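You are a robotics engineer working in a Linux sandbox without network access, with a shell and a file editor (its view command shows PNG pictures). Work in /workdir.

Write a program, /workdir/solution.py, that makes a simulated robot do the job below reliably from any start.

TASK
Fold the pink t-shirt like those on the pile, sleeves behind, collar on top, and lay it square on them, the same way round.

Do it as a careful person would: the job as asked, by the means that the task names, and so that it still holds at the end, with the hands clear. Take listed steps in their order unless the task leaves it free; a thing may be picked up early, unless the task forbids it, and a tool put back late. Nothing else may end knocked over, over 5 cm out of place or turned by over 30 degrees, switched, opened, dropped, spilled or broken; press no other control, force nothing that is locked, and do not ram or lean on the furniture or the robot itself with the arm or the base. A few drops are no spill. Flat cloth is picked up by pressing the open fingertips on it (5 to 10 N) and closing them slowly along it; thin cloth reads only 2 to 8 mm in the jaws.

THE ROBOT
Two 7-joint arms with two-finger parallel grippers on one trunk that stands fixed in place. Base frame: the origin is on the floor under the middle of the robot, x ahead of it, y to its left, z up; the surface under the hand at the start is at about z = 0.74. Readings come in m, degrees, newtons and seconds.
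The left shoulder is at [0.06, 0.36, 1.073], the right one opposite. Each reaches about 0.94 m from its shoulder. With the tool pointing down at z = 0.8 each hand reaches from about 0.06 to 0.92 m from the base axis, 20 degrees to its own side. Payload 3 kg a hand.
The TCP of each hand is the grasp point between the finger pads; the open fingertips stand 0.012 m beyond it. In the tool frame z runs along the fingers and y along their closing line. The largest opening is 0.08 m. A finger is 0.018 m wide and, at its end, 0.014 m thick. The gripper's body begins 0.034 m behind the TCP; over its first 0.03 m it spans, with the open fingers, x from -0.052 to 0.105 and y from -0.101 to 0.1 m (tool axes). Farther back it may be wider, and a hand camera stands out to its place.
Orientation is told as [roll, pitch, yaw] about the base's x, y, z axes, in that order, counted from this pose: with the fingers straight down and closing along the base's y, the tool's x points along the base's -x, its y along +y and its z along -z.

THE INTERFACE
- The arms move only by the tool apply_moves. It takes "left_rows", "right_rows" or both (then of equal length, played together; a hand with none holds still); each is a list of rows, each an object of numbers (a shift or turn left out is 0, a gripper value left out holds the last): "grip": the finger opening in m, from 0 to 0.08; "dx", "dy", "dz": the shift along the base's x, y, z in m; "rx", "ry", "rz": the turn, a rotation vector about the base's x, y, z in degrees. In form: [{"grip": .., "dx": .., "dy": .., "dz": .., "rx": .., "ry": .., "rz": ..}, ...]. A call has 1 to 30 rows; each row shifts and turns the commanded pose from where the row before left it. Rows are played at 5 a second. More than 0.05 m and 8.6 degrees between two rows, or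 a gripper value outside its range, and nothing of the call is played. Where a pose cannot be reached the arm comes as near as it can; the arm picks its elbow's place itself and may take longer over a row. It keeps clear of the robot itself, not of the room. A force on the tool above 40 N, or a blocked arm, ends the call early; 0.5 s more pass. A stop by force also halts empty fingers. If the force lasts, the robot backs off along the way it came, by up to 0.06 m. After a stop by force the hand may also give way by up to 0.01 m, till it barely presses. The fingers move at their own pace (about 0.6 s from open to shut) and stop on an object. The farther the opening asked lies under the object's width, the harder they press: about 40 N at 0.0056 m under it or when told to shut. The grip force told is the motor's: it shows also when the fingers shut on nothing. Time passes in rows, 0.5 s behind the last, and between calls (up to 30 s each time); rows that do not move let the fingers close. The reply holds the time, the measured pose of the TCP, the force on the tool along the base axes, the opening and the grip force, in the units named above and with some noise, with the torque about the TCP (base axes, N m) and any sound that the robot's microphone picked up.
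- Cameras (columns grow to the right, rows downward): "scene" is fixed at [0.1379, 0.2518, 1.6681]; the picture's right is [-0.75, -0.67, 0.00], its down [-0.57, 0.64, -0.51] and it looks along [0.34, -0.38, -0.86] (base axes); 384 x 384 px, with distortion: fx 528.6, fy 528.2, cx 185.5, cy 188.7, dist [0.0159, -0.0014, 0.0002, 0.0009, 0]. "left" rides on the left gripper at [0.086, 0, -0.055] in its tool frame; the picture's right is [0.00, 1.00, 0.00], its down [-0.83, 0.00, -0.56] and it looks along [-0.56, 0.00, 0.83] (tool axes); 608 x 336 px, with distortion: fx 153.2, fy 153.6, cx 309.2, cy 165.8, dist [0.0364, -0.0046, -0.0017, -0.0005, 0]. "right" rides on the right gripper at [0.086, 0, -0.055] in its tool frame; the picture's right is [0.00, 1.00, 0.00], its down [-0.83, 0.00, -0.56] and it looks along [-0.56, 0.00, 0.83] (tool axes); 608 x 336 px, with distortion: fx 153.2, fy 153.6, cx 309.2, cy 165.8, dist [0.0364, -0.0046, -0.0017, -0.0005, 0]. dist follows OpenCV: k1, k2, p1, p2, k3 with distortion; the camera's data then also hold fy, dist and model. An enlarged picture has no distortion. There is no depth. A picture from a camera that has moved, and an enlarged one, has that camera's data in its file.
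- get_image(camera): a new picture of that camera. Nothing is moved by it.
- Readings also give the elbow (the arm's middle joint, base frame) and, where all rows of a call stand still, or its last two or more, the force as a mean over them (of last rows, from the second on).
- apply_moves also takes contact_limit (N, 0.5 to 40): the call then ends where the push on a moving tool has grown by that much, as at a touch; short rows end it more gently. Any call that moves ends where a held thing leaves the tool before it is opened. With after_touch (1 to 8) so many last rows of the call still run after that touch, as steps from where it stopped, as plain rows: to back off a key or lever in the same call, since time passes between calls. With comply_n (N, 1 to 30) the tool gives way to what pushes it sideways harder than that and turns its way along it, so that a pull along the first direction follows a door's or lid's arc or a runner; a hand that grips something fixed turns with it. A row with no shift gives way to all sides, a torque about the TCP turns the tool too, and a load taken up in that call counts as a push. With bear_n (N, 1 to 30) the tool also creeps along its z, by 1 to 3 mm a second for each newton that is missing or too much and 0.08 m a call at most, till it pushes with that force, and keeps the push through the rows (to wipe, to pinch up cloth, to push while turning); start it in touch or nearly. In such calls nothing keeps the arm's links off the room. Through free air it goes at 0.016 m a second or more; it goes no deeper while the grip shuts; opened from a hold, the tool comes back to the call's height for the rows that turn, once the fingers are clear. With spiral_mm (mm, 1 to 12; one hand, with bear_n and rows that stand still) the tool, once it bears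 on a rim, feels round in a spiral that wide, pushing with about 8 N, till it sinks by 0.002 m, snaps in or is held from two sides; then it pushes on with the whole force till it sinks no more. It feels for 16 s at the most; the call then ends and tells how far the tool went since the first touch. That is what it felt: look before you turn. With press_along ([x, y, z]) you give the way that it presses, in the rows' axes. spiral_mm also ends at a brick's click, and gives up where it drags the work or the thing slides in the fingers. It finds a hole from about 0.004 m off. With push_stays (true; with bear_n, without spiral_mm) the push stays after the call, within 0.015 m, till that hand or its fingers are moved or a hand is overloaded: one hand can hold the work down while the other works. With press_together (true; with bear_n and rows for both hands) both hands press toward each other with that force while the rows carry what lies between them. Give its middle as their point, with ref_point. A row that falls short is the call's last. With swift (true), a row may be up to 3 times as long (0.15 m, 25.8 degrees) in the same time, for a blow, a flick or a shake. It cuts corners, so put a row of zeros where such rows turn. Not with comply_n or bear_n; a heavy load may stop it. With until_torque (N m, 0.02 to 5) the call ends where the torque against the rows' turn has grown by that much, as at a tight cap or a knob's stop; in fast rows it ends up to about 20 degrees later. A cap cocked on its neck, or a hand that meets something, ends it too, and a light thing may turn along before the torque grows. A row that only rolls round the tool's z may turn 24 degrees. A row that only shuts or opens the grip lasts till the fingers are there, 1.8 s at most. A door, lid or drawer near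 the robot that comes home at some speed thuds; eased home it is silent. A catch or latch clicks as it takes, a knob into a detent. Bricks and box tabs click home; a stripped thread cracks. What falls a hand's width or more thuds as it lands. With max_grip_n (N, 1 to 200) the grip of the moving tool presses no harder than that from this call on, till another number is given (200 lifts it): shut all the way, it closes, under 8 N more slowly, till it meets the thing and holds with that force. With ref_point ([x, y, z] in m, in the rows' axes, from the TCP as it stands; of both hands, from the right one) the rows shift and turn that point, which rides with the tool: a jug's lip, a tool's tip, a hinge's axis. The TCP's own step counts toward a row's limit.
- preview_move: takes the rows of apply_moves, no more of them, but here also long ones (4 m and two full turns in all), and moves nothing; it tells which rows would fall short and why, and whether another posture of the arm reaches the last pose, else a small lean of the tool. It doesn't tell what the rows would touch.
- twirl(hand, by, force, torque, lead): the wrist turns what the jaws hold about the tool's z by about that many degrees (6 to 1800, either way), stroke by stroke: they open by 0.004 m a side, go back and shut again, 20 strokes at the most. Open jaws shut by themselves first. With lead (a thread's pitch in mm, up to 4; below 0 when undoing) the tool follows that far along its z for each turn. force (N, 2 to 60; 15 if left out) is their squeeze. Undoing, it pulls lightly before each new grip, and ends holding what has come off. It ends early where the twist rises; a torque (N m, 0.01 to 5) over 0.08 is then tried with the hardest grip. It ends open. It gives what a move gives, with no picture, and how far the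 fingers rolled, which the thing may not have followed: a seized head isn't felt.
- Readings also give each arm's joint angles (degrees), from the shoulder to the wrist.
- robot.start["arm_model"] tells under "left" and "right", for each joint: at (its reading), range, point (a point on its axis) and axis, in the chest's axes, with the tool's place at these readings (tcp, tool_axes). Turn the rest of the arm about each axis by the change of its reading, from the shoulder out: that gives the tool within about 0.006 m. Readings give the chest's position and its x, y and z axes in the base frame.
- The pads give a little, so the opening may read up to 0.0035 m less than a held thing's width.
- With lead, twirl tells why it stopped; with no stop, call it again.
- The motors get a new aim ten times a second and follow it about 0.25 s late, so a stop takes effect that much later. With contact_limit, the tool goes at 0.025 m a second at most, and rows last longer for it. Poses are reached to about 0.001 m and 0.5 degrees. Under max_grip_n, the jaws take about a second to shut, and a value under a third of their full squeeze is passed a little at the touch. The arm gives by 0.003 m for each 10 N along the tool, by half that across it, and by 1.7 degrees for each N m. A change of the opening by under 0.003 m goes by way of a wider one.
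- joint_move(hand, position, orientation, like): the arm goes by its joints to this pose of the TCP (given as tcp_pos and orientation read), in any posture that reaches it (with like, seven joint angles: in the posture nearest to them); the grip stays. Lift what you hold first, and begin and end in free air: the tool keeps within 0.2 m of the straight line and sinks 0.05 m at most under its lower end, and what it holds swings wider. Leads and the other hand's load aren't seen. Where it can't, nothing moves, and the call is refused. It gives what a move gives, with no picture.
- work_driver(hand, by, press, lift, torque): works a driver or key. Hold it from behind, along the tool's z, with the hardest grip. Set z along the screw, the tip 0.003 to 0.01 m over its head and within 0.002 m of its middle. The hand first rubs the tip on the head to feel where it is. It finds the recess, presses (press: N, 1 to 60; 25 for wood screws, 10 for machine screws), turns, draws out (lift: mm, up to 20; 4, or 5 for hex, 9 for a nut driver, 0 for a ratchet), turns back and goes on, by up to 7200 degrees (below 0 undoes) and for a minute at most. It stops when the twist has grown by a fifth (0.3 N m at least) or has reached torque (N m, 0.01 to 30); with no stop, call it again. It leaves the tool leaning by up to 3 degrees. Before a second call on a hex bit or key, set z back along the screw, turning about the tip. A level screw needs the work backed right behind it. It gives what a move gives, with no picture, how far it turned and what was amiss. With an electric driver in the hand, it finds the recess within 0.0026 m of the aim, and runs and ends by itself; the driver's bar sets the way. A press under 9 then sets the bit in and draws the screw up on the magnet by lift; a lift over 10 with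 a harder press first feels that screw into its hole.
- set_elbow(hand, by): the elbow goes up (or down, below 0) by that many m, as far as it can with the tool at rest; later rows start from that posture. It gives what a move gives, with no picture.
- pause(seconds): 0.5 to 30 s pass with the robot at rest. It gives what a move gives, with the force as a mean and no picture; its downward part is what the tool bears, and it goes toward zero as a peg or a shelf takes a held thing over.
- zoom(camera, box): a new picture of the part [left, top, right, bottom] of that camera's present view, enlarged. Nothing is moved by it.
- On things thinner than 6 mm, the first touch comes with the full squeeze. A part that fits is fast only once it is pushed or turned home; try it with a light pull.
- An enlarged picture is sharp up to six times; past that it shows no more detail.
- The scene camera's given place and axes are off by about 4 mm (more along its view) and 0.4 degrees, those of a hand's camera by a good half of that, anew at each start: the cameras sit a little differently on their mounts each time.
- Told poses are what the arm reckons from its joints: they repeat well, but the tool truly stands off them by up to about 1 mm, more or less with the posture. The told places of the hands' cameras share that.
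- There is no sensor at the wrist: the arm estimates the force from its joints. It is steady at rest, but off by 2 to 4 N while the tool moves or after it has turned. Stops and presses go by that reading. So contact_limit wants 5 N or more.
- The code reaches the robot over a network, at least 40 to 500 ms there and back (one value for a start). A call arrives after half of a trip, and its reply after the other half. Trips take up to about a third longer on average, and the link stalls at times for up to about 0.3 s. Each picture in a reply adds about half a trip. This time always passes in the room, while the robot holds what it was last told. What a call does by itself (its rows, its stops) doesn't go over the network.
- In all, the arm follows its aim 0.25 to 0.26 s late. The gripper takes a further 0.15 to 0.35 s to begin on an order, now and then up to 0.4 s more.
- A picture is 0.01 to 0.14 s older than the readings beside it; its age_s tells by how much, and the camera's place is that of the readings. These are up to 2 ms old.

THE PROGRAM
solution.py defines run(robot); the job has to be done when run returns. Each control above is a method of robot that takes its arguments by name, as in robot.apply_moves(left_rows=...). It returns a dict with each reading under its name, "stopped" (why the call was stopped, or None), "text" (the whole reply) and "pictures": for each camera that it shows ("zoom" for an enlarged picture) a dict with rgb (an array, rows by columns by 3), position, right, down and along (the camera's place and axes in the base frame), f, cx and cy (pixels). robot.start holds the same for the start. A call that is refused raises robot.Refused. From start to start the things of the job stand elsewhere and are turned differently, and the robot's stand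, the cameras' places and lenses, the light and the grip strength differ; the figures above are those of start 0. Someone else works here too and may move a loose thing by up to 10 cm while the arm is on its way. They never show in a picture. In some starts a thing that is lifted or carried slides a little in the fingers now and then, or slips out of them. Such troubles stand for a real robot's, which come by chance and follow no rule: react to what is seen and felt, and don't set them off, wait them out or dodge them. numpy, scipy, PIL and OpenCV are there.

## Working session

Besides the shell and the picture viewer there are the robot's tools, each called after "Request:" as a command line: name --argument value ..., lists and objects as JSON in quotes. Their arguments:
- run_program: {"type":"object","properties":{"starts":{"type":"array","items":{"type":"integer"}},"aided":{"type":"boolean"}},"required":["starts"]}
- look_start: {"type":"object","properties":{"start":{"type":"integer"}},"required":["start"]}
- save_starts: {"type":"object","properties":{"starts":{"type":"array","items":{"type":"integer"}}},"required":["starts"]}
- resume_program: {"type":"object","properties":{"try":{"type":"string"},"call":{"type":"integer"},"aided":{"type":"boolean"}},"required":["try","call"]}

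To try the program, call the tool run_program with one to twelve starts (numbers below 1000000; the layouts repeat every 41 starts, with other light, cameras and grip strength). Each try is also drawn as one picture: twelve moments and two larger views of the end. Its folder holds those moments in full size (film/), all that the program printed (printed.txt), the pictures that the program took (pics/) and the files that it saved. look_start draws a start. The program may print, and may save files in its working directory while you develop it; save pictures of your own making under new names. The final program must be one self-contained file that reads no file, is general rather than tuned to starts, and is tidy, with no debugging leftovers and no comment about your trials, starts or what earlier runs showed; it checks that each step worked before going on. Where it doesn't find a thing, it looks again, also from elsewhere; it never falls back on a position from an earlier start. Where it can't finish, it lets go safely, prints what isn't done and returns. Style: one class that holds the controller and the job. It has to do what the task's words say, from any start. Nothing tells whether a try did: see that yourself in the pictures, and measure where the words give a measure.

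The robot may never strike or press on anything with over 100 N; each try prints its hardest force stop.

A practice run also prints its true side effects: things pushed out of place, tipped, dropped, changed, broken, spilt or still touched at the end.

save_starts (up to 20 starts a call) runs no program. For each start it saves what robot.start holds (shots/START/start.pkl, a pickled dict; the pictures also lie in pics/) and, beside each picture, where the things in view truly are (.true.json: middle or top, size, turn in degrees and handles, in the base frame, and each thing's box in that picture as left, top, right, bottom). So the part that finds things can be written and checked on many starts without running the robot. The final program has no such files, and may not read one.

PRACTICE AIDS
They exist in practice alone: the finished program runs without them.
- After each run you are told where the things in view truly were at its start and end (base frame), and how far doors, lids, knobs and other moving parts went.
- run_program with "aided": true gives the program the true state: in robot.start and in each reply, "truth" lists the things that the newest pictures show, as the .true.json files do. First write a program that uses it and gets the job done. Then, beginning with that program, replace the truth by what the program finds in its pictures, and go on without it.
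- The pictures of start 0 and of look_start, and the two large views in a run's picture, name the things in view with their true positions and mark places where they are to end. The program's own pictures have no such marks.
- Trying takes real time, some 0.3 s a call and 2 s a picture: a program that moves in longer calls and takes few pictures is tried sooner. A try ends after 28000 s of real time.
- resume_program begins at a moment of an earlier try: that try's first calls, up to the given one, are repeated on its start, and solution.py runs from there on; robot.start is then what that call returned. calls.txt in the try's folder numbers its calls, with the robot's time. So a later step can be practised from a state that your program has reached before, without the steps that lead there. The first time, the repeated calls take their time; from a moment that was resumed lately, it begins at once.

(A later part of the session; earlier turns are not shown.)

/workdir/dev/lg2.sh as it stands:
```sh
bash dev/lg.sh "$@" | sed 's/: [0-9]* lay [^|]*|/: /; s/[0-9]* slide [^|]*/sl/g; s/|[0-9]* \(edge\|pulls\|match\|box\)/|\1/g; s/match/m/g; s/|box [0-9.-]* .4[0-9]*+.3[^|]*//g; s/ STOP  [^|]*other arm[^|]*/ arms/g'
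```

```bash
cd /workdir && sed -n 760,1100p src/core.py; cat src/dev.py; cat src/j5.py; cat dev/mk.sh
```

```text
        self.up = self.up and self.up * heading(turn)
        return True

    def turn_over(self, pulls, radii, outward, rest):
        """Pull the held edge outward, swing it over on these radii, bring it down `rest` above the table and let go."""
        held = {hand: self.pose(hand) for hand in HANDS}
        start = {hand: Aim(aim.at + pull * outward, aim.z + 0.008, aim.yaw)
                 for (hand, aim), pull in zip(held.items(), pulls)}
        if max(pulls) > 0:
            self.move(start, speed=0.12)
        self.move(*({hand: self.leaning(hand, aim.at - outward * radius * (1 - np.cos(np.pi * share)),
                                        TOUCH_Z + rest * share + 0.78 * max(radius.real, 0.05) * np.sin(np.pi * share),
                                        aim.yaw, outward * np.radians(25) * max(2 * share - 1, 0))
                     for (hand, aim), radius in zip(start.items(), radii)} for share in np.linspace(0, 1, 8)[1:]),
                  speed=0.16)
        self.check_hold()
        self.let_go(-outward)

    def plan_side_fold(self, sight):
        """If the shirt lies smooth on its face with a side still out, the plan for folding that in.

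        It holds the collar, the Flank, the fold's Frame and how far to pull hem and sleeve outward first.
        """
        overlap, sides, rough = self.match_shirt(sight)
        (collar, misfit), up = self.find_collar(sight, rough), rough.axis
        self.note("match", overlap, sides, misfit, float(bearing(up)), sight.flower is not None) if overlap > 0.8 else None
        if sight.flower is not None or overlap < 0.89 or misfit > 0.009:
            return None
        # The side nearest to the robot comes last in this loop, and is the one to fold.
        for out in np.sort(1j * up * np.array(sides))[::-1]:
            along, across = ((sight.outline - collar) / up).real, ((sight.outline - collar) / out).real
            tips = [np.argmax(across - 1.2 * along), np.argmax(across + 0.3 * along)]
            faults = along[tips] + 1j * across[tips] - [HEM_CORNER, SLEEVE_TIP]
            if (abs(faults.real) > 0.045).any() or (faults.imag < [-0.075, -0.04]).any():
                self.note("faults", faults)
                return None
        flank = Flank(*sight.outline[tips], up, out)
        if len(sides) == 2:
            low = flank.hem - (HEM_CORNER.imag - HEM_WIDTH / 2 + 0.008) * out
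            high = flank.sleeve - (SLEEVE_TIP.imag + max(faults[1].imag, -0.004) - TOP_WIDTH / 2 + 0.009) * out
            return collar, flank, Frame(low, unit(high - low)), np.clip(0.01 - faults.imag, 0.01, 0.045)
        folded = (across < 0) & (along > -0.42) & (along < -0.06)
        edge, stray = self.fit_line(sight.outline[folded][np.argsort(along[folded])])
        half = ((collar - edge.at) / edge.axis * up / out).real
        self.note("edge", stray, half)
        if stray > 0.007 or not 0.075 < half < 0.122:
            return None
        # A hem corner that lies nearer than it should is ruffled, and has that much slack.
        corner = (flank.hem - edge.at) / edge.axis
        slack = max(HEM_CORNER.imag + HEM_WIDTH / 2 - abs(corner.imag) - 0.014, 0)
        low = edge.at + corner.real * edge.axis + (HEM_WIDTH - slack / 2) * out
        high = collar + np.clip(half, TOP_WIDTH - half, TOP_WIDTH + 0.008 - half) * out
        return collar, flank, Frame(low, unit(high - low)), np.zeros(2)

    def fold_side(self, sight, collar, flank, fold, pulls):
        """Fold one side in, with its sleeve."""
        out = flank.out * fold.axis / flank.up
        places = np.array([self.grasp_place(sight, corner) for corner in (flank.hem, flank.sleeve)])
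        # Pinching draws the whole shirt a little toward the hands, and the bend takes up cloth.
        # The sleeve is drawn toward the hem, which tucks the shoulder in.
        radii = ((places - fold.at) / out).real - 0.02 + np.array([0, 0.0075]) * fold.axis / out

        def need(moved):
            closing, pulled = moved(out) - moved(0j), [moved(place) for place in places + pulls * out]
            return least(self.either_room(*map(moved, places), closing),
                         np.maximum(*(self.carry_room(*pulled[::order], TOUCH_Z) for order in (1, -1))) + 0.01,
                         self.either_room(*map(moved, places + (pulls - 2 * radii) * out), closing) + 0.02)

        self.up = fold.axis
        if not self.make_room(sight, collar + PRESSES * flank.up, need):
            order = 1 if self.pinch_pair(*places, out) else -1
            self.note("pulls", pulls) if pulls.any() else None
            self.turn_over(pulls[::order], radii[::order], out, 0.015)

    def fit_box(self, sight, axis):
        """Frame and size of the rectangle round a folded shirt whose sides run roughly along the axis."""
        local = (sight.outline - sight.points.mean()) / axis
        beside = abs(local.real) < np.ptp(local.real) / 2 - 0.045
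        sides = [local[beside & (sign * local.imag > 0)] for sign in (1, -1)]
        axis *= unit(sum(self.fit_line(side[np.argsort(side.real)])[0].axis for side in sides))
        local = sight.outline / axis
        low, high = (complex(*np.percentile([local.real, local.imag], share, axis=1)) for share in (2, 98))
        return Frame((low + high) / 2 * axis, axis), high - low

    def fold_across(self, sight, strip, size):
        """Fold the strip's upper half onto the lower one, away from the robot, which brings the collar on top."""
        local = (sight.points - strip.at) / strip.axis
        chest = local[abs(local.real - size.real / 2 + 0.065) < 0.02].imag
        middle, half = (chest.max() + chest.min()) / 2, np.ptp(chest) / 2 - 0.019
        threads = [local.real[abs(local.imag - middle - across) < 0.008] for across in (-half, half, -0.055, 0.055)]
        corners = np.array([threads[0].max(), threads[1].max()]) - 0.026 + 1j * (middle + np.array([-half, half]))
        # The fold follows the weave, which lies a little askew.
        skew = (threads[3].max() + threads[3].min() - threads[2].max() - threads[2].min()) / 0.22
        self.note("skew", skew)
        radii = 2 * PILE_HALF.real - size.real / 2 + corners.real - np.clip(0.6 * skew, -0.06, 0.06) * np.array([-half, half])
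        places, pulls = strip.at + corners * strip.axis, np.array([0, 0.04, 0.08, 0.12])

        def rooms(moved):
            """The room for each of the distances by which the held strip could first be pulled nearer."""
            stages = [[[moved(place) for place in places + (pull - share * radii) * strip.axis]
                       for share in (0, 1, 2.1)] for pull in pulls]
            return np.array([least(self.carry_room(*start, TOUCH_Z), self.pair_room(*crease),
                                   self.carry_room(*end, TOUCH_Z), 0.03) for start, crease, end in stages])

        if self.make_room(sight, strip.at + (0.235 + PRESSES) * strip.axis,
                          lambda moved: least(self.pair_room(*map(moved, places)), rooms(moved).max(axis=0)), 2e-4):
            return
        self.pinch_pair(*places, strip.axis, 0.046)
        self.halved, self.up = True, -strip.axis
        pull = pulls[np.argmax(rooms(lambda place: place))]
        self.turn_over((pull, pull), radii, strip.axis, 0.022)

    # ------------------------------------------------------------------ stacking

    def over_pile(self, span, offset, height, lean=0):
        """The Bar over the pile. Where the left hand would not reach, it stays aside and slants the shirt across."""
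        asides = np.arange(0, 0.25, 0.002) * unit(SHOULDER[LEFT] - self.pile.at)
        middle, axis = self.pile.at + offset * self.pile.axis, self.pile.axis
        lefts = middle + asides + 0.5j * span * axis
        aside = asides[np.argmax(self.spare_reach(LEFT, lefts, PILE_Z + height, unit(lefts - SHOULDER[LEFT])) > -0.007)]
        slant = -span * np.clip((aside / axis).imag / 0.17, 0, 0.34)
        return Bar(middle + aside, PILE_Z + height, bearing(1j * axis, 90), np.sqrt(span ** 2 - slant ** 2), slant,
                   np.radians(lean) * axis)

    def stack(self, sight, packet, size):
        """Lift the folded shirt by its fold and lay it on the pile, collar first. True if it then lies well."""
        half = size.imag / 2 - 0.022
        # For a pile at the end of its reach, the left hand takes the very corner.
        leftward = 0.006j * (self.over_pile(2 * half, PILE_HALF.real, 0.2).slant < -0.01)
        corners = packet.at + (0.014 - size.real / 2 + np.array([1j * half + 2 * leftward, -1j * half])) * packet.axis
        presses = packet.at + self.rectangle(size / 2 - 0.04 - 0.03j) * packet.axis
        if self.make_room(sight, presses, lambda moved: self.pair_room(*map(moved, corners)), 2e-4):
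            return False
        self.pinch_pair(*corners, opening=0.05)
        start, length = self.bar(), size.real - 0.032
        self.carry(*(start._replace(at=start.at + 0.6 * length * (1 - np.cos(angle)) * packet.axis,
                                    z=start.z + length * np.sin(angle)) for angle in np.radians([20, 40, 60])),
                   start._replace(at=start.at + 0.4 * length * packet.axis, z=PILE_Z + length + 0.06), speed=0.15)
        self.check_hold()
        # Close to the robot the fingers lean backward, and draw the shirt along as they leave it.
        far = size.real / 2 + np.interp(self.pile.at.real, [0.41, 0.47], [0.004, -0.008]) + leftward
        self.carry(self.over_pile(start.span, far + 0.04, length + 0.06), speed=0.15)
        self.check_hold()
        pile = self.find_pile(self.photograph(RIGHT, WHOLE_VIEW))
        if pile and abs(pile.at - self.pile.at) + 0.1 * abs(pile.axis - self.pile.axis) > 0.025:
            self.note("PILE MOVED", pile)
            self.pile = pile
        slope = [(length + 0.04, length + 0.005, 0), (length, length - 0.008, 0), (0.08, 0.08, 15), (0.03, 0.042, 25),
                 (0, 0.03, 25)]
        self.carry(*(self.over_pile(start.span, far - length + back, height, lean)
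                     for back, height, lean in slope), speed=0.1)
        self.check_hold()
        self.let_go(-self.pile.axis, 0.03)
        return self.check_stack()

    def check_stack(self):
        """Look straight down on the pile. True if the shirt may stay there; otherwise it is taken off again."""
        self.move({LEFT: self.viewpoint(0.17),
                   RIGHT: Aim(self.pile.at, 1.18, bearing(1j * self.pile.axis, 90), grip=0.08)})
        self.unwind()
        picture = self.photograph(RIGHT)
        sight, packet = self.find_shirt(picture, PILE_Z + 0.016), self.find_stacked(picture)
        if sight is None:
            raise Setback("the pile is not to be seen")
        self.stackings += 1
        if packet:
            local = (sight.outline - self.pile.at) / self.pile.axis
            edges = np.sort([[local.real, local.imag], [-local.real, -local.imag]])[..., -8]
            overhang = edges - [PILE_HALF.real, PILE_HALF.imag]
            error = max(overhang.max(), overhang.sum(axis=0).max() - 0.009, abs(packet.at - self.pile.at) - 0.005,
                        0.13 * abs(packet.axis - self.pile.axis))
            self.note("stack", error, (packet.at - self.pile.at) / self.pile.axis, float(bearing(packet.axis / self.pile.axis)), overhang.T.ravel())
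            if error < 0.0125 + 0.0015 * self.stackings:
                return True
        if self.state["t"] > self.limit - 300:
            print("The shirt is on the pile, but does not lie square on it.")
            return True
        place = self.pile.at + 0.05 * unit(sight.points.mean() - self.pile.at)
        self.pinch({RIGHT: place}, {RIGHT: bearing(1j * self.pile.axis, 90)}, 0.06, PILE_Z - TABLE_Z + 0.002)
        self.up = None
        raise Setback("the shirt did not lie square on the pile")

    # ------------------------------------------------------------------ the job

    def step(self):
        """Look at the shirt and do what it needs next. True once it lies on the pile."""
        sight = self.survey(PACKET_Z if self.halved else CLOTH_Z)
        if sight is None:
            if not self.halved:
                raise Setback("the shirt is not to be seen")
            return self.check_stack()
        if self.setbacks % 4 == 3:
            return self.open_out(sight)
        if self.up:
            box, size = self.fit_box(sight, self.up)
            fill = len(sight.points) * CELL ** 2 / (size.real * size.imag)
            self.note("box", box.at, float(bearing(box.axis)), size, fill, sight.flower and (sight.flower - box.at) / box.axis)
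            if fill > (0.8 if self.halved else 0.85) and abs(size.imag - 0.205) < 0.027:
                self.up = box.axis
                if self.halved and abs(size.real - 0.247) < 0.022 and sight.flower is not None:
                    return self.stack(sight, box, size)
                if size.real > 0.45 and not self.halved:
                    return self.fold_across(sight, box, size)
        self.up, self.halved = None, False
        plan = self.plan_side_fold(sight)
        if plan:
            return self.fold_side(sight, *plan)
        # The other sleeve may show halfway up the side.
        flanks = self.find_flanks(sight, 105) or self.find_flanks(sight, 55)[:1]
        if flanks and self.lays < 4:
            return self.lay_by_side(sight, flanks)
        return self.open_out(sight)

    def put_down(self, hands):
        """Bring what these hands hold to the middle of the table."""
        middle = self.middle() + 0.05
        way = {hand: Aim(middle + 0.06j * (len(hands) - 1 + side * len(hands)), TABLE_Z + 0.6, -90 * side) if hand in hands
               else self.viewpoint(middle.imag + 0.3 * side)._replace(yaw=-90 * side) for hand, side in SIDE.items()}
        self.move({hand: self.pose(hand)._replace(z=max(self.pose(hand).z, TABLE_Z + 0.25)) for hand in HANDS}, way)
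        self.move({hand: way[hand]._replace(z=TABLE_Z + 0.11) for hand in hands})

    def let_go_safely(self):
        """Put down whatever the hands hold, open them and raise them."""
        laden = [hand for hand in HANDS if self.holds(hand) and self.pose(hand).z > PILE_Z]
        with suppress(Setback, self.robot.Refused):
            if laden:
                self.put_down(laden)
        for rows in ([{"dz": 0.02}], [{"grip": 0.03}], [{"dz": 0.04}, {"dz": 0.04, "grip": 0.06}]):
            with suppress(Setback, self.robot.Refused):
                self.nudge(HANDS, *rows)

    def work(self):
        trouble = "the shirt would not fold neatly"
        while self.state["t"] < self.limit and self.setbacks < 9:
            try:
                if self.step():
                    return
                self.setbacks = 0
            except (Setback, self.robot.Refused) as setback:
                trouble, self.setbacks = setback, self.setbacks + 1
                self.note("SETBACK", setback)
                self.let_go_safely()
        print("The shirt is not folded and stacked:", trouble)

    def note(self, *a):
        pass


import time, pickle, traceback
class Spy:
    def __init__(s, r): s.r = r; s.start = r.start; s.Refused = r.Refused; s.calls = 0; s.truth = None; s.t = r.start.get('t', 0)
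    def __getattr__(s, n):
        def f(**k):
            o = getattr(s.r, n)(**k); s.calls += 1; s.t = o.get('t', s.t)
            for t in o.get('truth') or []:
                if t['name'] == 'pink t-shirt': s.truth = t
            for p in o['pictures'].values(): p['truth'] = o.get('truth')
            if n != 'preview_move' and (o['stopped'] or 'out of reach' in o['text']): s.log('STOP', (o['stopped'] or '')[:110], [l for l in o['text'].split('\n') if 'reach' in l])
            return o
        return f
class Dev(ShirtFolder):
    def __init__(s, robot):
        super().__init__(Spy(robot)); s.t0 = time.time(); s.n = 0; s.robot.log = s.note
        if 'left_tcp_pos' not in s.state: s.state = s.robot.pause(seconds=0.5)
    def note(s, *a):
        f = lambda x: np.round(x, 3) if isinstance(x, (float, complex, np.ndarray)) else x
        print(f"[{s.robot.calls} t={s.robot.t:.0f} w={time.time()-s.t0:.0f}]", *map(f, a), file=open('log.txt', 'a'))
    def st(s, tag):
        t = s.state
        s.note(tag, *[f"{h[0]}:{np.round(t[h+'_tcp_pos'],4).tolist()} {[round(v) for v in t[h+'_orientation']]} q{[round(v) for v in t[h+'_joint angles'][0:5:2]+t[h+'_joint angles'][5:6]]} F{[round(v) for v in t[h+'_wrist_force']]} o={t[h+'_opening']}".replace(', ', ',') for h in HANDS])
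    def tr(s, tag):
        t = s.robot.truth
        if t: s.note(tag, 'OC', str(t['own_corners']).replace(' ', ''), 'N', t['neck'], 'C', str(t['corners']).replace(' ', ''), 'top', t['top_z'], 'open', t['lies_open'])
    def photograph(s, hand, *a):
        p = super().photograph(hand, *a); s.n += 1; name = f'v{s.n:02d}_{traceback.extract_stack()[-2].name.strip("<>").replace("listcomp","survey")}_{hand[0]}'
        p['table'] = s.table; p['pile'] = s.pile and tuple(s.pile); p['call'] = s.robot.calls
        cv2.imwrite(name + '.png', p['rgb'][..., ::-1]); pickle.dump(p, open(name + '.pkl', 'wb')); return p
    def survey(s, *a):
        o = super().survey(*a); s.note(f'survey v{s.n-1:02d}', 'area', len(o.points) * CELL ** 2, 'table', s.table, 'pile', s.pile.at, float(bearing(s.pile.axis))); s.tr(' '); return o
    def pinch(s, *a, **k):
        try: super().pinch(*a, **k)
        finally: s.st('pinch'); s.tr(' ')
class J(Dev):
    limit = 260
    def job(s):
        s.setup(); s.work(); s.tr('end')
    def setup(s): pass
def run(robot): J(robot).job()
# mk.sh ['python setup statements using s'] : build the dev solution
cd /workdir; cat src/core.py src/dev.py src/j5.py > solution.py
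if [ -n "$1" ]; then head -1 dev/lay.py >> solution.py; printf 'def lay(s,k): s.table=LAY[k][0]; s.pile=Frame(LAY[k][1],heading(LAY[k][2]))\ndef setup(s):\n    %s\nJ.setup=setup\n' "$1" >> solution.py; fi
```

```bash
cd /workdir && cat dev/lg3.sh; cat dev/ed.py; cat dev/lay.py; cat src/x1.py; cat src/x2.py; cat dev/xr.sh; cat dev/e24.py; cat dev/big.py; cat dev/fake.py
```

```text
bash dev/lg2.sh "$@" | sed 's/|pulls [^|]*//g; s/|[0-9]* skew [^|]*//g; s/SETBACK the/!/g; s/! shirt did not lie square on the pile/REDO/g; s/ shirt did not fall open/closed/g; s/ fingers hold no cloth/empty/g; s/1, -1/2/g; s/|edge .00[0-6] .\(0[89]\|1[01]\)[0-9]*//g; s/|edge .00[0-6] .1|/|/g; s/\(|box -\?[0-9]*\)\.[0-9]*/\1/g; s/ -1 \.4[0-9]*|/ O|/g; s/\(|m [^|]* -\?[0-9]*\)\.[05]/\1/g'
import re
P='/workdir/src/core.py'
def get(): return open(P).read()
def rep(a,b,n=1):
    s=get(); assert s.count(a)==n,(s.count(a),a); open(P,'w').write(s.replace(a,b))
def method(name,new):
    s=get(); m=re.search(r'(    @staticmethod\n)?    def '+name+r'\(.*?(?=\n    (?:@staticmethod|def |# ---)|\n\ndef |\Z)',s,re.S); assert m,name
    new=new.strip('\n')
    open(P,'w').write(s[:m.start()]+(new+'\n' if new else '')+s[m.end()+(0 if new else 1):])
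LAY={0: ((0.232-0.604j), (0.467-0.251j), 13), 1: ((0.234-0.612j), (0.461-0.342j), 9), 2: ((0.232-0.712j), (0.474-0.436j), 7), 3: ((0.232-0.664j), (0.422-0.379j), 7), 4: ((0.43-0.662j), (0.623-0.267j), 21), 5: ((0.33-0.608j), (0.565-0.296j), 22), 6: ((0.428-0.66j), (0.703-0.284j), 28), 7: ((0.23-0.56j), (0.415-0.247j), -15), 8: ((0.432-0.658j), (0.718-0.419j), 25), 9: ((0.332-0.552j), (0.56-0.195j), 14), 10: ((0.278-0.71j), (0.495-0.38j), -6), 11: ((0.232-0.662j), (0.493-0.277j), 15), 12: ((0.282-0.712j), (0.54-0.407j), -1), 13: ((0.28-0.612j), (0.488-0.292j), -15), 14: ((0.234-0.66j), (0.495-0.35j), 11), 15: ((0.38-0.608j), (0.588-0.201j), -7), 16: ((0.43-0.656j), (0.633-0.383j), 5), 17: ((0.378-0.604j), (0.654-0.258j), 9), 18: ((0.282-0.71j), (0.468-0.462j), 5), 19: ((0.232-0.606j), (0.41-0.331j), -4), 20: ((0.28-0.708j), (0.473-0.409j), 21), 21: ((0.332-0.654j), (0.645-0.362j), -21), 22: ((0.43-0.656j), (0.729-0.349j), 12), 23: ((0.434-0.654j), (0.644-0.357j), 22), 24: ((0.228-0.61j), (0.422-0.228j), -4), 25: ((0.428-0.66j), (0.635-0.417j), 1), 26: ((0.328-0.606j), (0.604-0.244j), -29), 27: ((0.228-0.66j), (0.443-0.352j), 10), 28: ((0.432-0.656j), (0.757-0.407j), -19)}
def folder(k):
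    s=ShirtFolder(Fake); s.table=LAY[k][0]; s.pile=Frame(LAY[k][1],heading(LAY[k][2])); return s
def look(s):
    s.move({RIGHT: Aim(s.pile.at, 1.18, bearing(1j * s.pile.axis, 90), grip=0.08)}); p = s.photograph(RIGHT); os.rename(f'v{s.n:02d}_look_r.pkl', f'v{s.n:02d}_check_stack_r.pkl')
    s.note('pile', [(t['centre'], [v for k, v in t.items() if 'yaw' in k]) for t in p['truth'] if t['name'].startswith('fold')])
import os
def rub(s, at, shift, turn, n):
    P = s.pile; yaw = bearing(1j * P.axis, 90)
    s.set_down_fingers({RIGHT: P.at + at * P.axis}, {RIGHT: yaw}, 0.08, PILE_Z - TABLE_Z + 0.006); s.st('down')
    s.nudge([RIGHT], {}, {}, {}, bear_n=n); s.st('bear'); a = s.pose(RIGHT)
    s.move({RIGHT: a._replace(at=a.at + shift * P.axis, yaw=a.yaw + turn)}, speed=0.04, bear_n=n); s.st('moved')
    s.nudge([RIGHT], {'dz': 0.03}); look(s)
def tug(s, at, closing, shift, opening=0.045):
    P = s.pile; yaw = bearing(1j * closing * P.axis, 45, 180)
    s.pinch({RIGHT: P.at + at * P.axis}, {RIGHT: yaw}, opening, PILE_Z - TABLE_Z); a = s.pose(RIGHT)
    s.move({RIGHT: a._replace(z=a.z + 0.006)}, {RIGHT: a._replace(at=a.at + shift * P.axis, z=a.z + 0.006)}, speed=0.05); s.st('moved')
    s.nudge([RIGHT], {'grip': 0.03}); s.nudge([RIGHT], {'dz': 0.015}, {'dz': 0.03}); look(s)
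def job(s):
    lay(s, 25); P = s.pile
    rub(s, 0, -0.04 + 0.04j, 0, 20); s.pile = Frame(P.at - 0.04 + 0.04j, P.axis)
    rub(s, 0, 0.04 - 0.04j, 0, 14); s.pile = P
    rub(s, 0, -0.04 + 0.04j, 20, 20)
J.job = job
sed 's/ l:.* r:/ /' runs/$1_*/log.txt | grep -v "STOP stopped in row . (right hand): the force\| OC " | cut -c1-130; python dev/score.py runs/$1*/*check_stack*pkl;  python dev/big.py 4 ${2:-0.36} ${3:-0.001} $(for f in runs/$1*/*check_stack*pkl; do echo $f@0.815; done)
exec(open('/workdir/dev/off.py').read())
class S(ShirtFolder):
    def note(s,*a): print(*[np.round(x,3) if isinstance(x,(float,complex,np.ndarray)) else x for x in a])
    def set_down_fingers(s,*a): print('down',a); raise Setback('x')
    def survey(s,z): return s.find_shirt(s.p,z)
for v,up in (('16',-16),('25',None),('50',16)):
    p=ld(f'runs/031_start173/v{v}_survey_l.pkl'); s=S(Fake); s.p=p; s.table=p['table']; s.pile=Frame(*p['pile'])
    if up: s.up=heading(up); s.halved=True
    t=time.process_time()
    try: s.step()
    except Setback as e: print(e,time.process_time()-t)
s.pile=Frame(.72-.42j,heading(25))
for back,h,l in [(.255,.22,0),(.215,.207,0),(.08,.08,15),(.03,.042,25),(0,.03,25)]:
    b=s.over_pile(.165,.117+.006j-.215+back,h,l); print(np.round((b.at-s.pile.at)/s.pile.axis-(.117-.215+back),3),round(b.slant,3))
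for f in sorted(glob.glob('runs/03[01]*/*draw_out*pkl')):
    p=ld(f); s.table=p['table']; s.pile=Frame(*p['pile']); m=s.middle(); e=min(m.imag + 0.27, (s.table + TABLE_SIZE).imag - 0.175); si=s.find_shirt(p); print(si and round(e-si.outline.imag.min(),2),end=' ')
# big.py cols size res files[@z]...
exec(open('/workdir/dev/off.py').read())
import re
ims=[]; size=float(sys.argv[2]); res=float(sys.argv[3])
for f in sorted(sys.argv[4:],key=lambda f:[int(x) for x in re.findall(r'\d+',f)]):
    z=CLOTH_Z
    if '@' in f: f,z=f.split('@'); z=float(z)
    p=ld(f); t=[t for t in p['truth'] or [] if t['name']=='pink t-shirt']
    if z>0.79: c=p['pile'][0]
    elif t: c=complex(*t[0]['centre'][:2])
    else:
        s=ShirtFolder(Fake); s.table=p['table']; s.pile=Frame(*p['pile']); si=s.find_shirt(p); c=si.points.mean() if si else .55+.1j
    a=np.arange(size/2,-size/2,-res); Z=c+a[:,None]+1j*a
    im=np.nan_to_num(np.dstack(ShirtFolder.sample(p,Z,z)[::-1])-1); im=np.clip(im*190/np.percentile(im[...,2],80),0,255).astype('u1').copy()
    px=lambda q:(round((size/2-(q-c).imag)/res),round((size/2-(q-c).real)/res))
    for k,q in enumerate(t[0]['own_corners']+[t[0]['neck']] if t else []): cv2.circle(im,px(complex(*q[:2])),3,[(0,255,0),(0,255,0),(0,255,255),(0,255,255),(255,255,255)][k],1)
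    if z>0.79: cv2.polylines(im,[np.array([px(q) for q in c+p['pile'][1]*ShirtFolder.rectangle(PILE_HALF)])],True,(0,255,0))
    cv2.line(im,(5,20),(5+round(.1/res),20),(0,255,255))
    cv2.putText(im,f.split('/')[-2].replace('start','')+' '+f.split('/')[-1][:-4]+f" c{p.get('call')}",(3,12),0,.42,(0,255,255)); ims.append(im)
sheet(ims,int(sys.argv[1]))
# kinematic dry run to catch coding errors
import pickle,sys,os,numpy as np
from scipy.spatial.transform import Rotation as Rot
ld=lambda f: pickle.load(open(f,'rb'))
class R:
    class Refused(Exception): pass
    def __init__(s,pl,pr):
        s.start=ld('/workdir/shots/0/start.pkl'); s.s=dict(s.start); s.s.update(pictures={},stopped=None,text=''); s.p={'left':[ld(f) for f in pl],'right':[ld(pr)]}; s.k={'left':0,'right':0}
    def apply_moves(s,**k):
        for h in('left','right'):
            rows=k.get(h+'_rows',[]); assert len(rows)<=30
            for r in rows:
                assert all(isinstance(v,(float,int)) for v in r.values()),r
                d=np.array([r.get(a,0) for a in('dx','dy','dz')]); w=np.array([r.get(a,0) for a in('rx','ry','rz')]); m=3 if k.get('swift') else 1
                assert np.linalg.norm(d)<=.05*m and np.linalg.norm(w)<=8.6*m,r
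                s.s[h+'_tcp_pos']=(s.s[h+'_tcp_pos']+d).tolist(); s.s[h+'_orientation']=(Rot.from_rotvec(w,degrees=True)*Rot.from_euler('xyz',s.s[h+'_orientation'],degrees=True)).as_euler('xyz',degrees=True).tolist()
                if 'grip' in r: s.s[h+'_opening']=max(r['grip'],.003); s.s[h+'_grip_force']=40*(r['grip']==0)
        s.s['t']+=.7+.2*max(len(k.get(h+'_rows',[])) for h in('left','right')); return dict(s.s)
    def preview_move(s,**k): return dict(stopped=None,text='every row is in reach',pictures={})
    def pause(s,**k): return dict(s.s)
    joint_move=set_elbow=pause
    def zoom(s,camera,box):
        p=dict(s.p[camera][s.k[camera]%len(s.p[camera])]); s.k[camera]+=1; return dict(stopped=None,text='',pictures={'zoom':p},truth=p['truth'])
r=R([os.path.abspath(f) for f in sys.argv[2:]],os.path.abspath(sys.argv[1])); os.system('rm -rf /tmp/fk; mkdir /tmp/fk'); os.chdir('/tmp/fk'); g={}; exec(compile(open('/workdir/solution.py').read(),'/workdir/solution.py','exec'),g)
try: g['run'](r)
finally: os.system('cut -c1-200 log.txt | grep -v " OC " | tail -40')
```

```bash
cd /workdir && bash dev/lg3.sh 032 | sed "s/ STOP  \[[^|]*/ reach/g; s/ lay [^|]* O|/ O|/g; s/ lay [^|]*/ L/g" | cut -c1-1500; nproc; df -h /workdir | tail -1
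```

```text
== 20: 65 L|m .926 2 .009 45|m .911 -1, .011 42|127 L|m .928 2 .007 52 True|159 L|m .929 2 .004 52|182 faults [-.011-.024j  .051-.046j]|197 L|m .895 2 .012 49 True|261 O|310 O|358 O|361 STOP row 6 left hand: blocked|416 O|448 L|483 L|540 O|555 slide1 -.025-.02j -.026 .01 goal 0j 30.0 .025|584 L|m .886 2 .011 -96|616 L|m .93 2 .01 -93|649 L|m .937 2 .009 -93|m .928 1, .008 -91|box -91 .467+.196j .912|sl|box -150 .468+.194j .918|751 arms|762 arms|763 arms|764 arms|764 SETBACK a pose was out of reach|box 24 .461+.192j .916|810 O|838 L|m .948 2 .011 49 True|sl|m .934 2 .014 63 True|895 L|
== 21: 64 L|m .946 2 .006 63|m .941 -1, .007 61|sl|m .949 -1, .007 61|box 61 .476+.2j .947|sl|box -179 .477+.201j .942|box  .247+.209j .866 .011+0j|245 stack .026 -.007+.01j 1.542 [-.014  .004  .026  .003]|256 REDO|288 !closed|342 O|396 O|sl|446 L|481 L|m .811 2 .009 -88 True|518 L|m .82 2 .008 -85 True|556 L|m .828 2 .008 -88 True|614 O|643 L|m .95 2 .01 -87|677 L|m .925 2 .008 -90|695 faults [.052-.011j .018+.012j]|711 L|m .926 2 .01 -90|746 L|m .931 2 .009 -90|764 faults [.049-.005j .025+.014j]|804 O|837 L|m .926 2 .005 -87 True|sl|m .926 2 .004 -109 True|890 L|
== 22: 60 L|m .94 2 .006 75|m .953 -1, .01 73|sl|m .945 -1, .01 81|126 L|m .906 2 .009 76 True|sl|170 L|m .898 2 .012 79|sl|m .894 2 .005 79|sl|m .912 2 .005 84|221 faults [.01 +.012j .049+.012j]|234 L|m .925 2 .005 73|m .92 -1, .005 72|sl|m .901 -1, .005 81|box 78 .483+.19j .954|sl|box 160 .489+.192j .941|box -20 .253+.195j .887 .013+0j|386 stack .021 .001+.016j 1.432 [ .002 -.009  .021 -.006]|396 REDO|448 O|475 L|m .937 2 .005 72 True|sl|m .903 2 .004 75 True|522 L|m .94 2 .003 76|m .907 -1, .003 75|sl|m .902 -1, .004 82|box 81 .487+.203j .919|sl|box 156 .489+.201j .924|box -22 .247+.201j .885 .012+.008j|668 stack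 .015 .005+.019j 2.464 [ .006 -.01   .013 -.005]|
== 23: 58 L|m .94 2 .007 72|m .925 -1, .006 70|sl|m .92 -1, .007 84|box 86 .483+.209j .903|sl|box 160 .482+.211j .897|box -20 .251+.231j .86 .019-.008j|202 stack .018 .01+.001j 5.453 [ .006 -.003  .011  .015]|213 REDO|243 !closed|289 O|338 O|361 L|m .943 2 .011 -76|391 L|m .904 2 .014 -76|417 L|m .905 2 .015 -76|451 L|m .914 2 .014 -76|499 O|502 STOP row 9 left hand: blocked|549 O|552 STOP row 7 left hand: blocked|576 !empty|617 O|621 STOP row 7 left hand: blocked forearm on something outside|671 O|sl|733 O|777 O|821 O|866 O|909 O|
== 24: 62 L|m .936 2 .006 64|m .928 -1, .006 63|sl|m .941 -1, .005 63|box 63 .484+.201j .928|sl|box 175 .487+.201j .924|box -6 .244+.205j .908 .011-.002j|222 stack .019 .001-.004j -.581 [ .01  -.007 -.008  .019]|231 REDO|245 reach|246 reach|248 reach|248 SETBACK a pose was out of reach|249 reach|252 reach|298 O|351 O|403 O|433 L|sl|486 L|m .813 1, .013 154|541 O|589 O|640 O|692 O|698 !empty|710 reach|748 O|760 slide1 -.025-.02j -.01 .01 goal 0j 22.5 .025|788 L|840 O|886 O|936 O|
== 25: 65 L|m .946 2 .006 72|m .946 -1, .005 70|sl|m .939 -1, .006 87|box 86 .475+.2j .941|sl|box 160 .484+.196j .947|box -18 .243+.201j .918 .013-.001j|208 stack .017 -.001+.014j 3.9 [ .    -.005  .017  .001]|215 REDO|246 !closed|275 !closed|301 !closed|345 O|349 STOP row 10 left hand: blocked forearm on something outside|397 O|445 O|486 O|510 L|m .934 2 .005 76 True|sl|m .884 2 .006 78 True|559 L|m .921 2 .006 75|m .932 -1, .006 75|sl|m .934 -1, .007 82|box 80 .485+.201j .939|sl|box 163 .492+.203j .932|box -18 .247+.209j .897 .006-.002j|708 stack .021 .013j 2.444 [-.002 -.008  .021  .   ]|
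== 26: 57 L|m .944 2 .007 69|m .948 -1, .005 69|sl|m .948 -1, .005 67|box 69 .474+.204j .942|sl|box 166 .482+.203j .943|169 STOP row 2 left hand: blocked arm near the other arm|box -12 .457+.204j .938|212 O|259 O|303 O|349 O|393 O|436 O|477 O|504 L|537 L|m .855 2 .006 -88|564 L|m .855 2 .004 -87|597 L|m .87 2 .004 -90|648 O|660 slide1 .025+.02j .025 .01 goal .025+.02j .0 .025|691 L|m .954 2 .008 -90 True|sl|m .931 2 .011 -141 True|740 L|m .915 2 .01 -91|776 L|m .925 2 .004 -91|m .918 1, .004 -90|sl|m .928 1, .003 -88|box -88 .474+.203j .922|sl|box -148 .472+.204j .922|box 31 .256+.206j .908 .005-.004j|sl|
== 27: 62 L|m .921 2 .005 54|m .939 -1, .005 52|sl|m .933 -1, .005 52|box 52 .481+.198j .949|sl|box 164 .484+.198j .946|box -15 .232+.203j .886 .012-.007j|203 arms|204 arms|216 stack .011 .002+.003j 1.009 [ .011 -.009 -.005  .004]|
== 28: 61 L|m .927 2 .008 73|m .932 -1, .007 70|sl|m .934 -1, .008 85|box 85 .489+.199j .932|sl|box 160 .495+.199j .932|box -23 .243+.204j .885 .016-0j|201 stack .046 -.031+.041j 16.056 [-.016  .037  .03  -.003]|209 REDO|259 O|310 O|352 O|sl|394 L|m .892 2 .007  True|sl|m .901 2 .007  True|sl|m .898 2 .006 -1 True|443 slide1 .05+0j -.029 .01 goal .05+0j 30.0 .025|m .9 2 .006 1 True|456 slide1 -.025-.02j -.032 .01 goal 0j 30.0 .025|m .902 2 .006 -4 True|469 ! shirt does notsl|m .906 2 .006 -4 True|476 ! shirt does notsl|m .901 2 .006 -4 True|482 ! shirt does notsl|520 O|570 O|620 O|669 O|717 O|747 L|m .807 2 .005 -73 True|782 L|m .835 2 .006 -76 True|819 L|m .844 2 .006 -75 True|846 L|m .845 2 .006 -75 True|902 O|
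== 212: 59 L|m .941 2 .005 54|m .945 -1, .005 52|sl|m .953 -1, .005 60|box 60 .481+.199j .94|sl|box 165 .482+.199j .942|box -16 .246+.202j .925 .014+.002j|213 stack .015 .005+.001j -3.907 [ .011 -.004  .001  .015]|224 REDO|270 O|295 L|m .93 2 .005 -102 True|326 L|m .921 2 .012 -103|357 L|m .908 2 .008 -105 True|408 O|434 L|m .874 1, .013 54 True|466 L|m .851 1, .014 52 True|493 L|m .88 2 .013 -102|530 L|m .893 2 .013 -103|583 O|610 L|m .843 -1, .012 79 True|640 L|m .874 2 .012 -103|674 L|m .914 2 .009 -103|701 L|m .897 2 .013 -102|755 O|782 L|m .943 2 .002 -94|m .925 1, .004 -94|sl|m .933 1, .003 -93|box -93 .477+.201j .916|sl|box -166 .479+.194j .914|sl|box -166 .478+.194j .917|891 slide1 -.025-.02j -.207 .01 goal -.012-.02j -22.5 .005|
== 213: 55 L|m .943 2 .005 73|m .954 -1, .005 73|sl|m .959 -1, .006 88|box 88 .478+.199j .946|sl|box 162 .483+.193j .944|box -19 .25+.2j .934 .017+0j|199 stack .017 .01+.02j 5.563 [ .003  .001  .01  -.001]|209 REDO|262 O|286 L|m .928 2 .004 76 True|sl|m .883 2 .004 79 True|334 L|m .946 2 .004 75|m .952 -1, .004 73|sl|m .955 -1, .003 81|box 81 .476+.198j .944|sl|box 163 .481+.194j .949|box -19 .249+.204j .882 .021-.008j|488 stack .018 .011+.008j 6.467 [.006 .002 .018 .001]|498 REDO|548 O|594 O|640 O|681 O|731 O|776 O|824 O|865 O|911 O|
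== 214: 91 O|144 O|176 STOP row 16 left hand: the held thing left the tool|222 O|258 L|m .917 2 .006 37 True|sl|m .868 2 .012 66 True|313 L|m .857 2 .009 70|352 L|m .867 2 .013 72|383 L|m .884 2 .01 67|439 O|486 O|533 O|589 O|639 O|689 O|737 O|770 L|m .908 2 .007 -79|786 faults [ .028-.082j -.028-.03j ]|799 L|m .923 2 .007 -108|m .902 1, .01 -108|sl|m .912 1, .01 -109|871 L|m .915 2 .01 -108 True|sl|
2
/dev/vda        252G  4.7G   77G   6% /
```

```bash
cd /workdir && cat dev/after.py dev/off.py; python dev/after.py O runs/032_start213 runs/032_start24 runs/032_start26 2>&1 | tail -3
```

```text
# after.py O|L run... : the surveys that follow an opening-out (O) or a side lay (L)
import sys,re,glob
for d in sys.argv[2:]:
    w=False
    for l in open(d+'/log.txt'):
        if '] lay' in l: w=(l.split()[6]=='-1')==(sys.argv[1]=='O')
        m=re.search(r'survey v(\d+)',l)
        if m and w: print(glob.glob(f'{d}/v{m[1]}_*pkl')[0]); w=False
import pickle,glob,sys,time
exec(open('/workdir/src/core.py').read())
def ld(f): return pickle.load(open(f,'rb'))
class Fake: start=ld('/workdir/shots/0/start.pkl')
def top(p,z=CLOTH_Z): return np.nan_to_num(np.dstack(ShirtFolder.sample(p,GRID,z)[::-1])-1).astype('u1').copy()
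def sheet(ims,cols,f='/workdir/m.png'):
    ims=list(ims)
    while len(ims)%cols: ims.append(ims[0]*0)
    cv2.imwrite(f,np.vstack([np.hstack(ims[i:i+cols]) for i in range(0,len(ims),cols)]))
runs/032_start26/v34_survey_l.pkl
runs/032_start26/v37_survey_l.pkl
runs/032_start26/v48_survey_l.pkl
```

View /workdir/m.png

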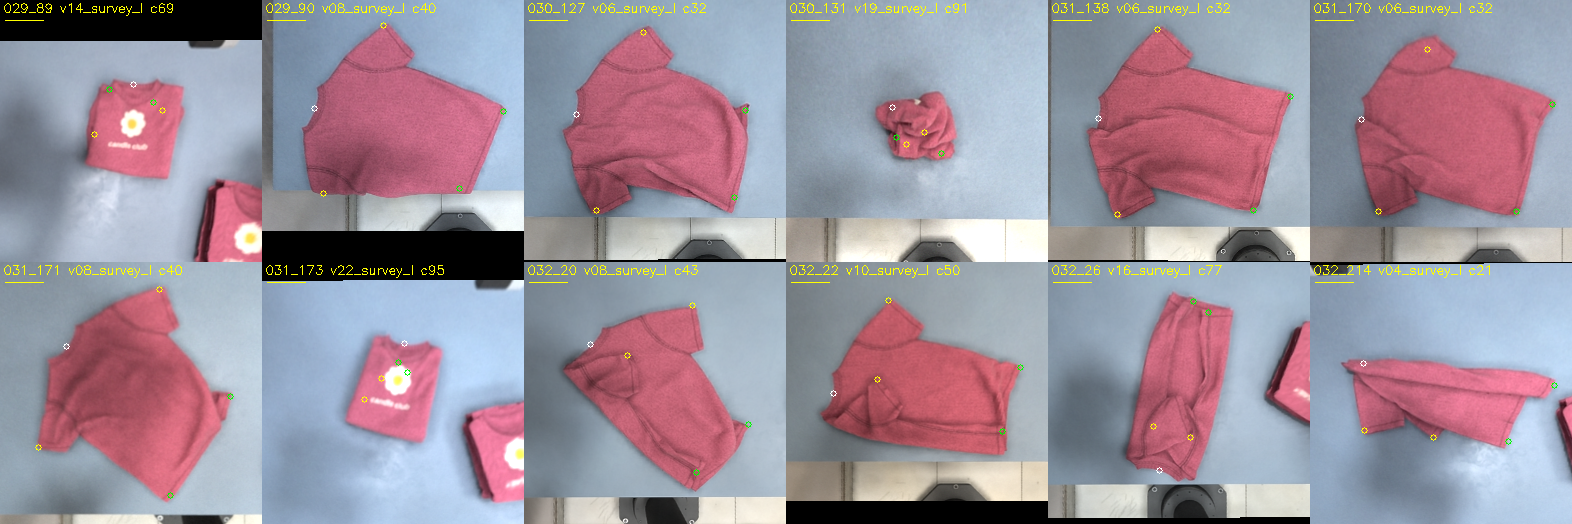

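```bash
cd /workdir && python dev/big.py 7 0.8 0.0036 $(python dev/after.py O runs/032_start213 runs/032_start24 runs/032_start26 runs/032_start214)
```

```text
(no output)
```

View /workdir/m.png

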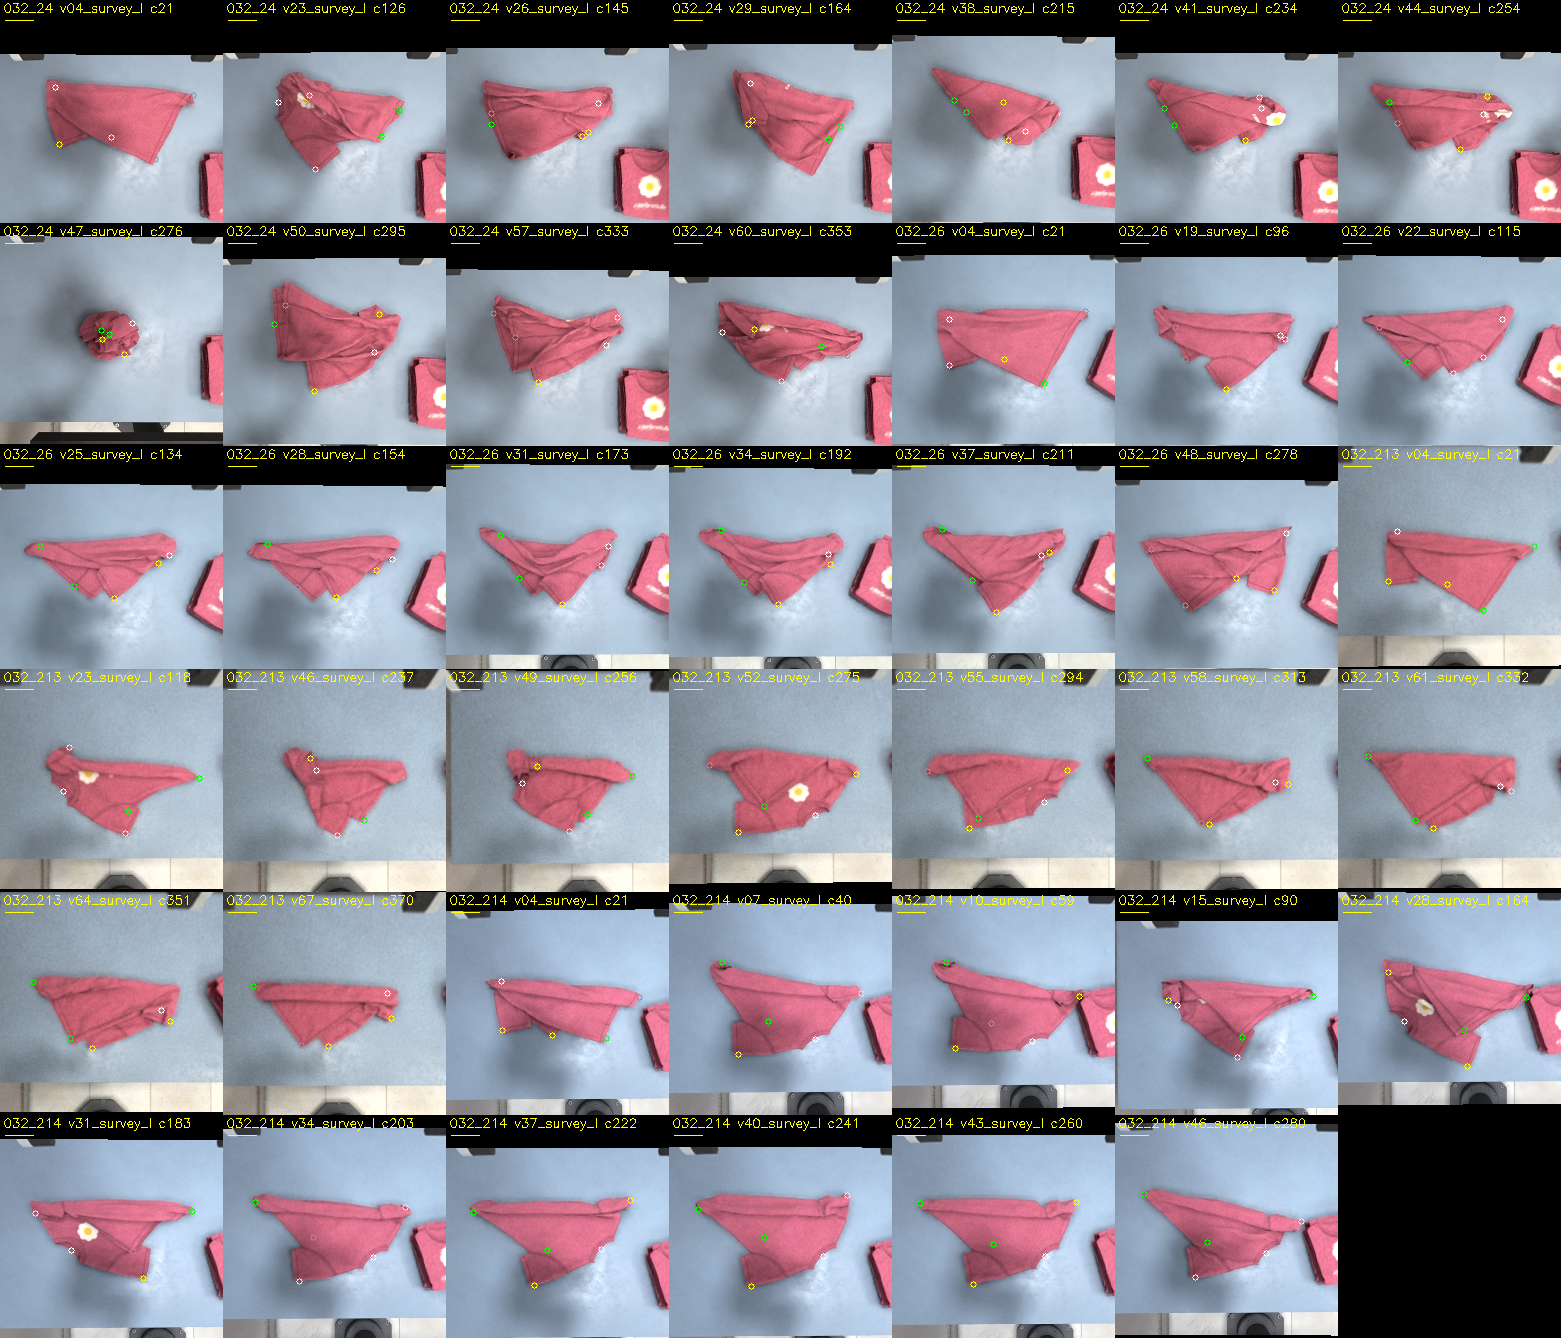

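```bash
cd /workdir && python dev/big.py 8 0.7 0.0036 $(python dev/after.py L runs/032_start20 runs/032_start21 runs/032_start23 runs/032_start26 runs/032_start28 runs/032_start212 runs/032_start214)
```

```text
(no output)
```

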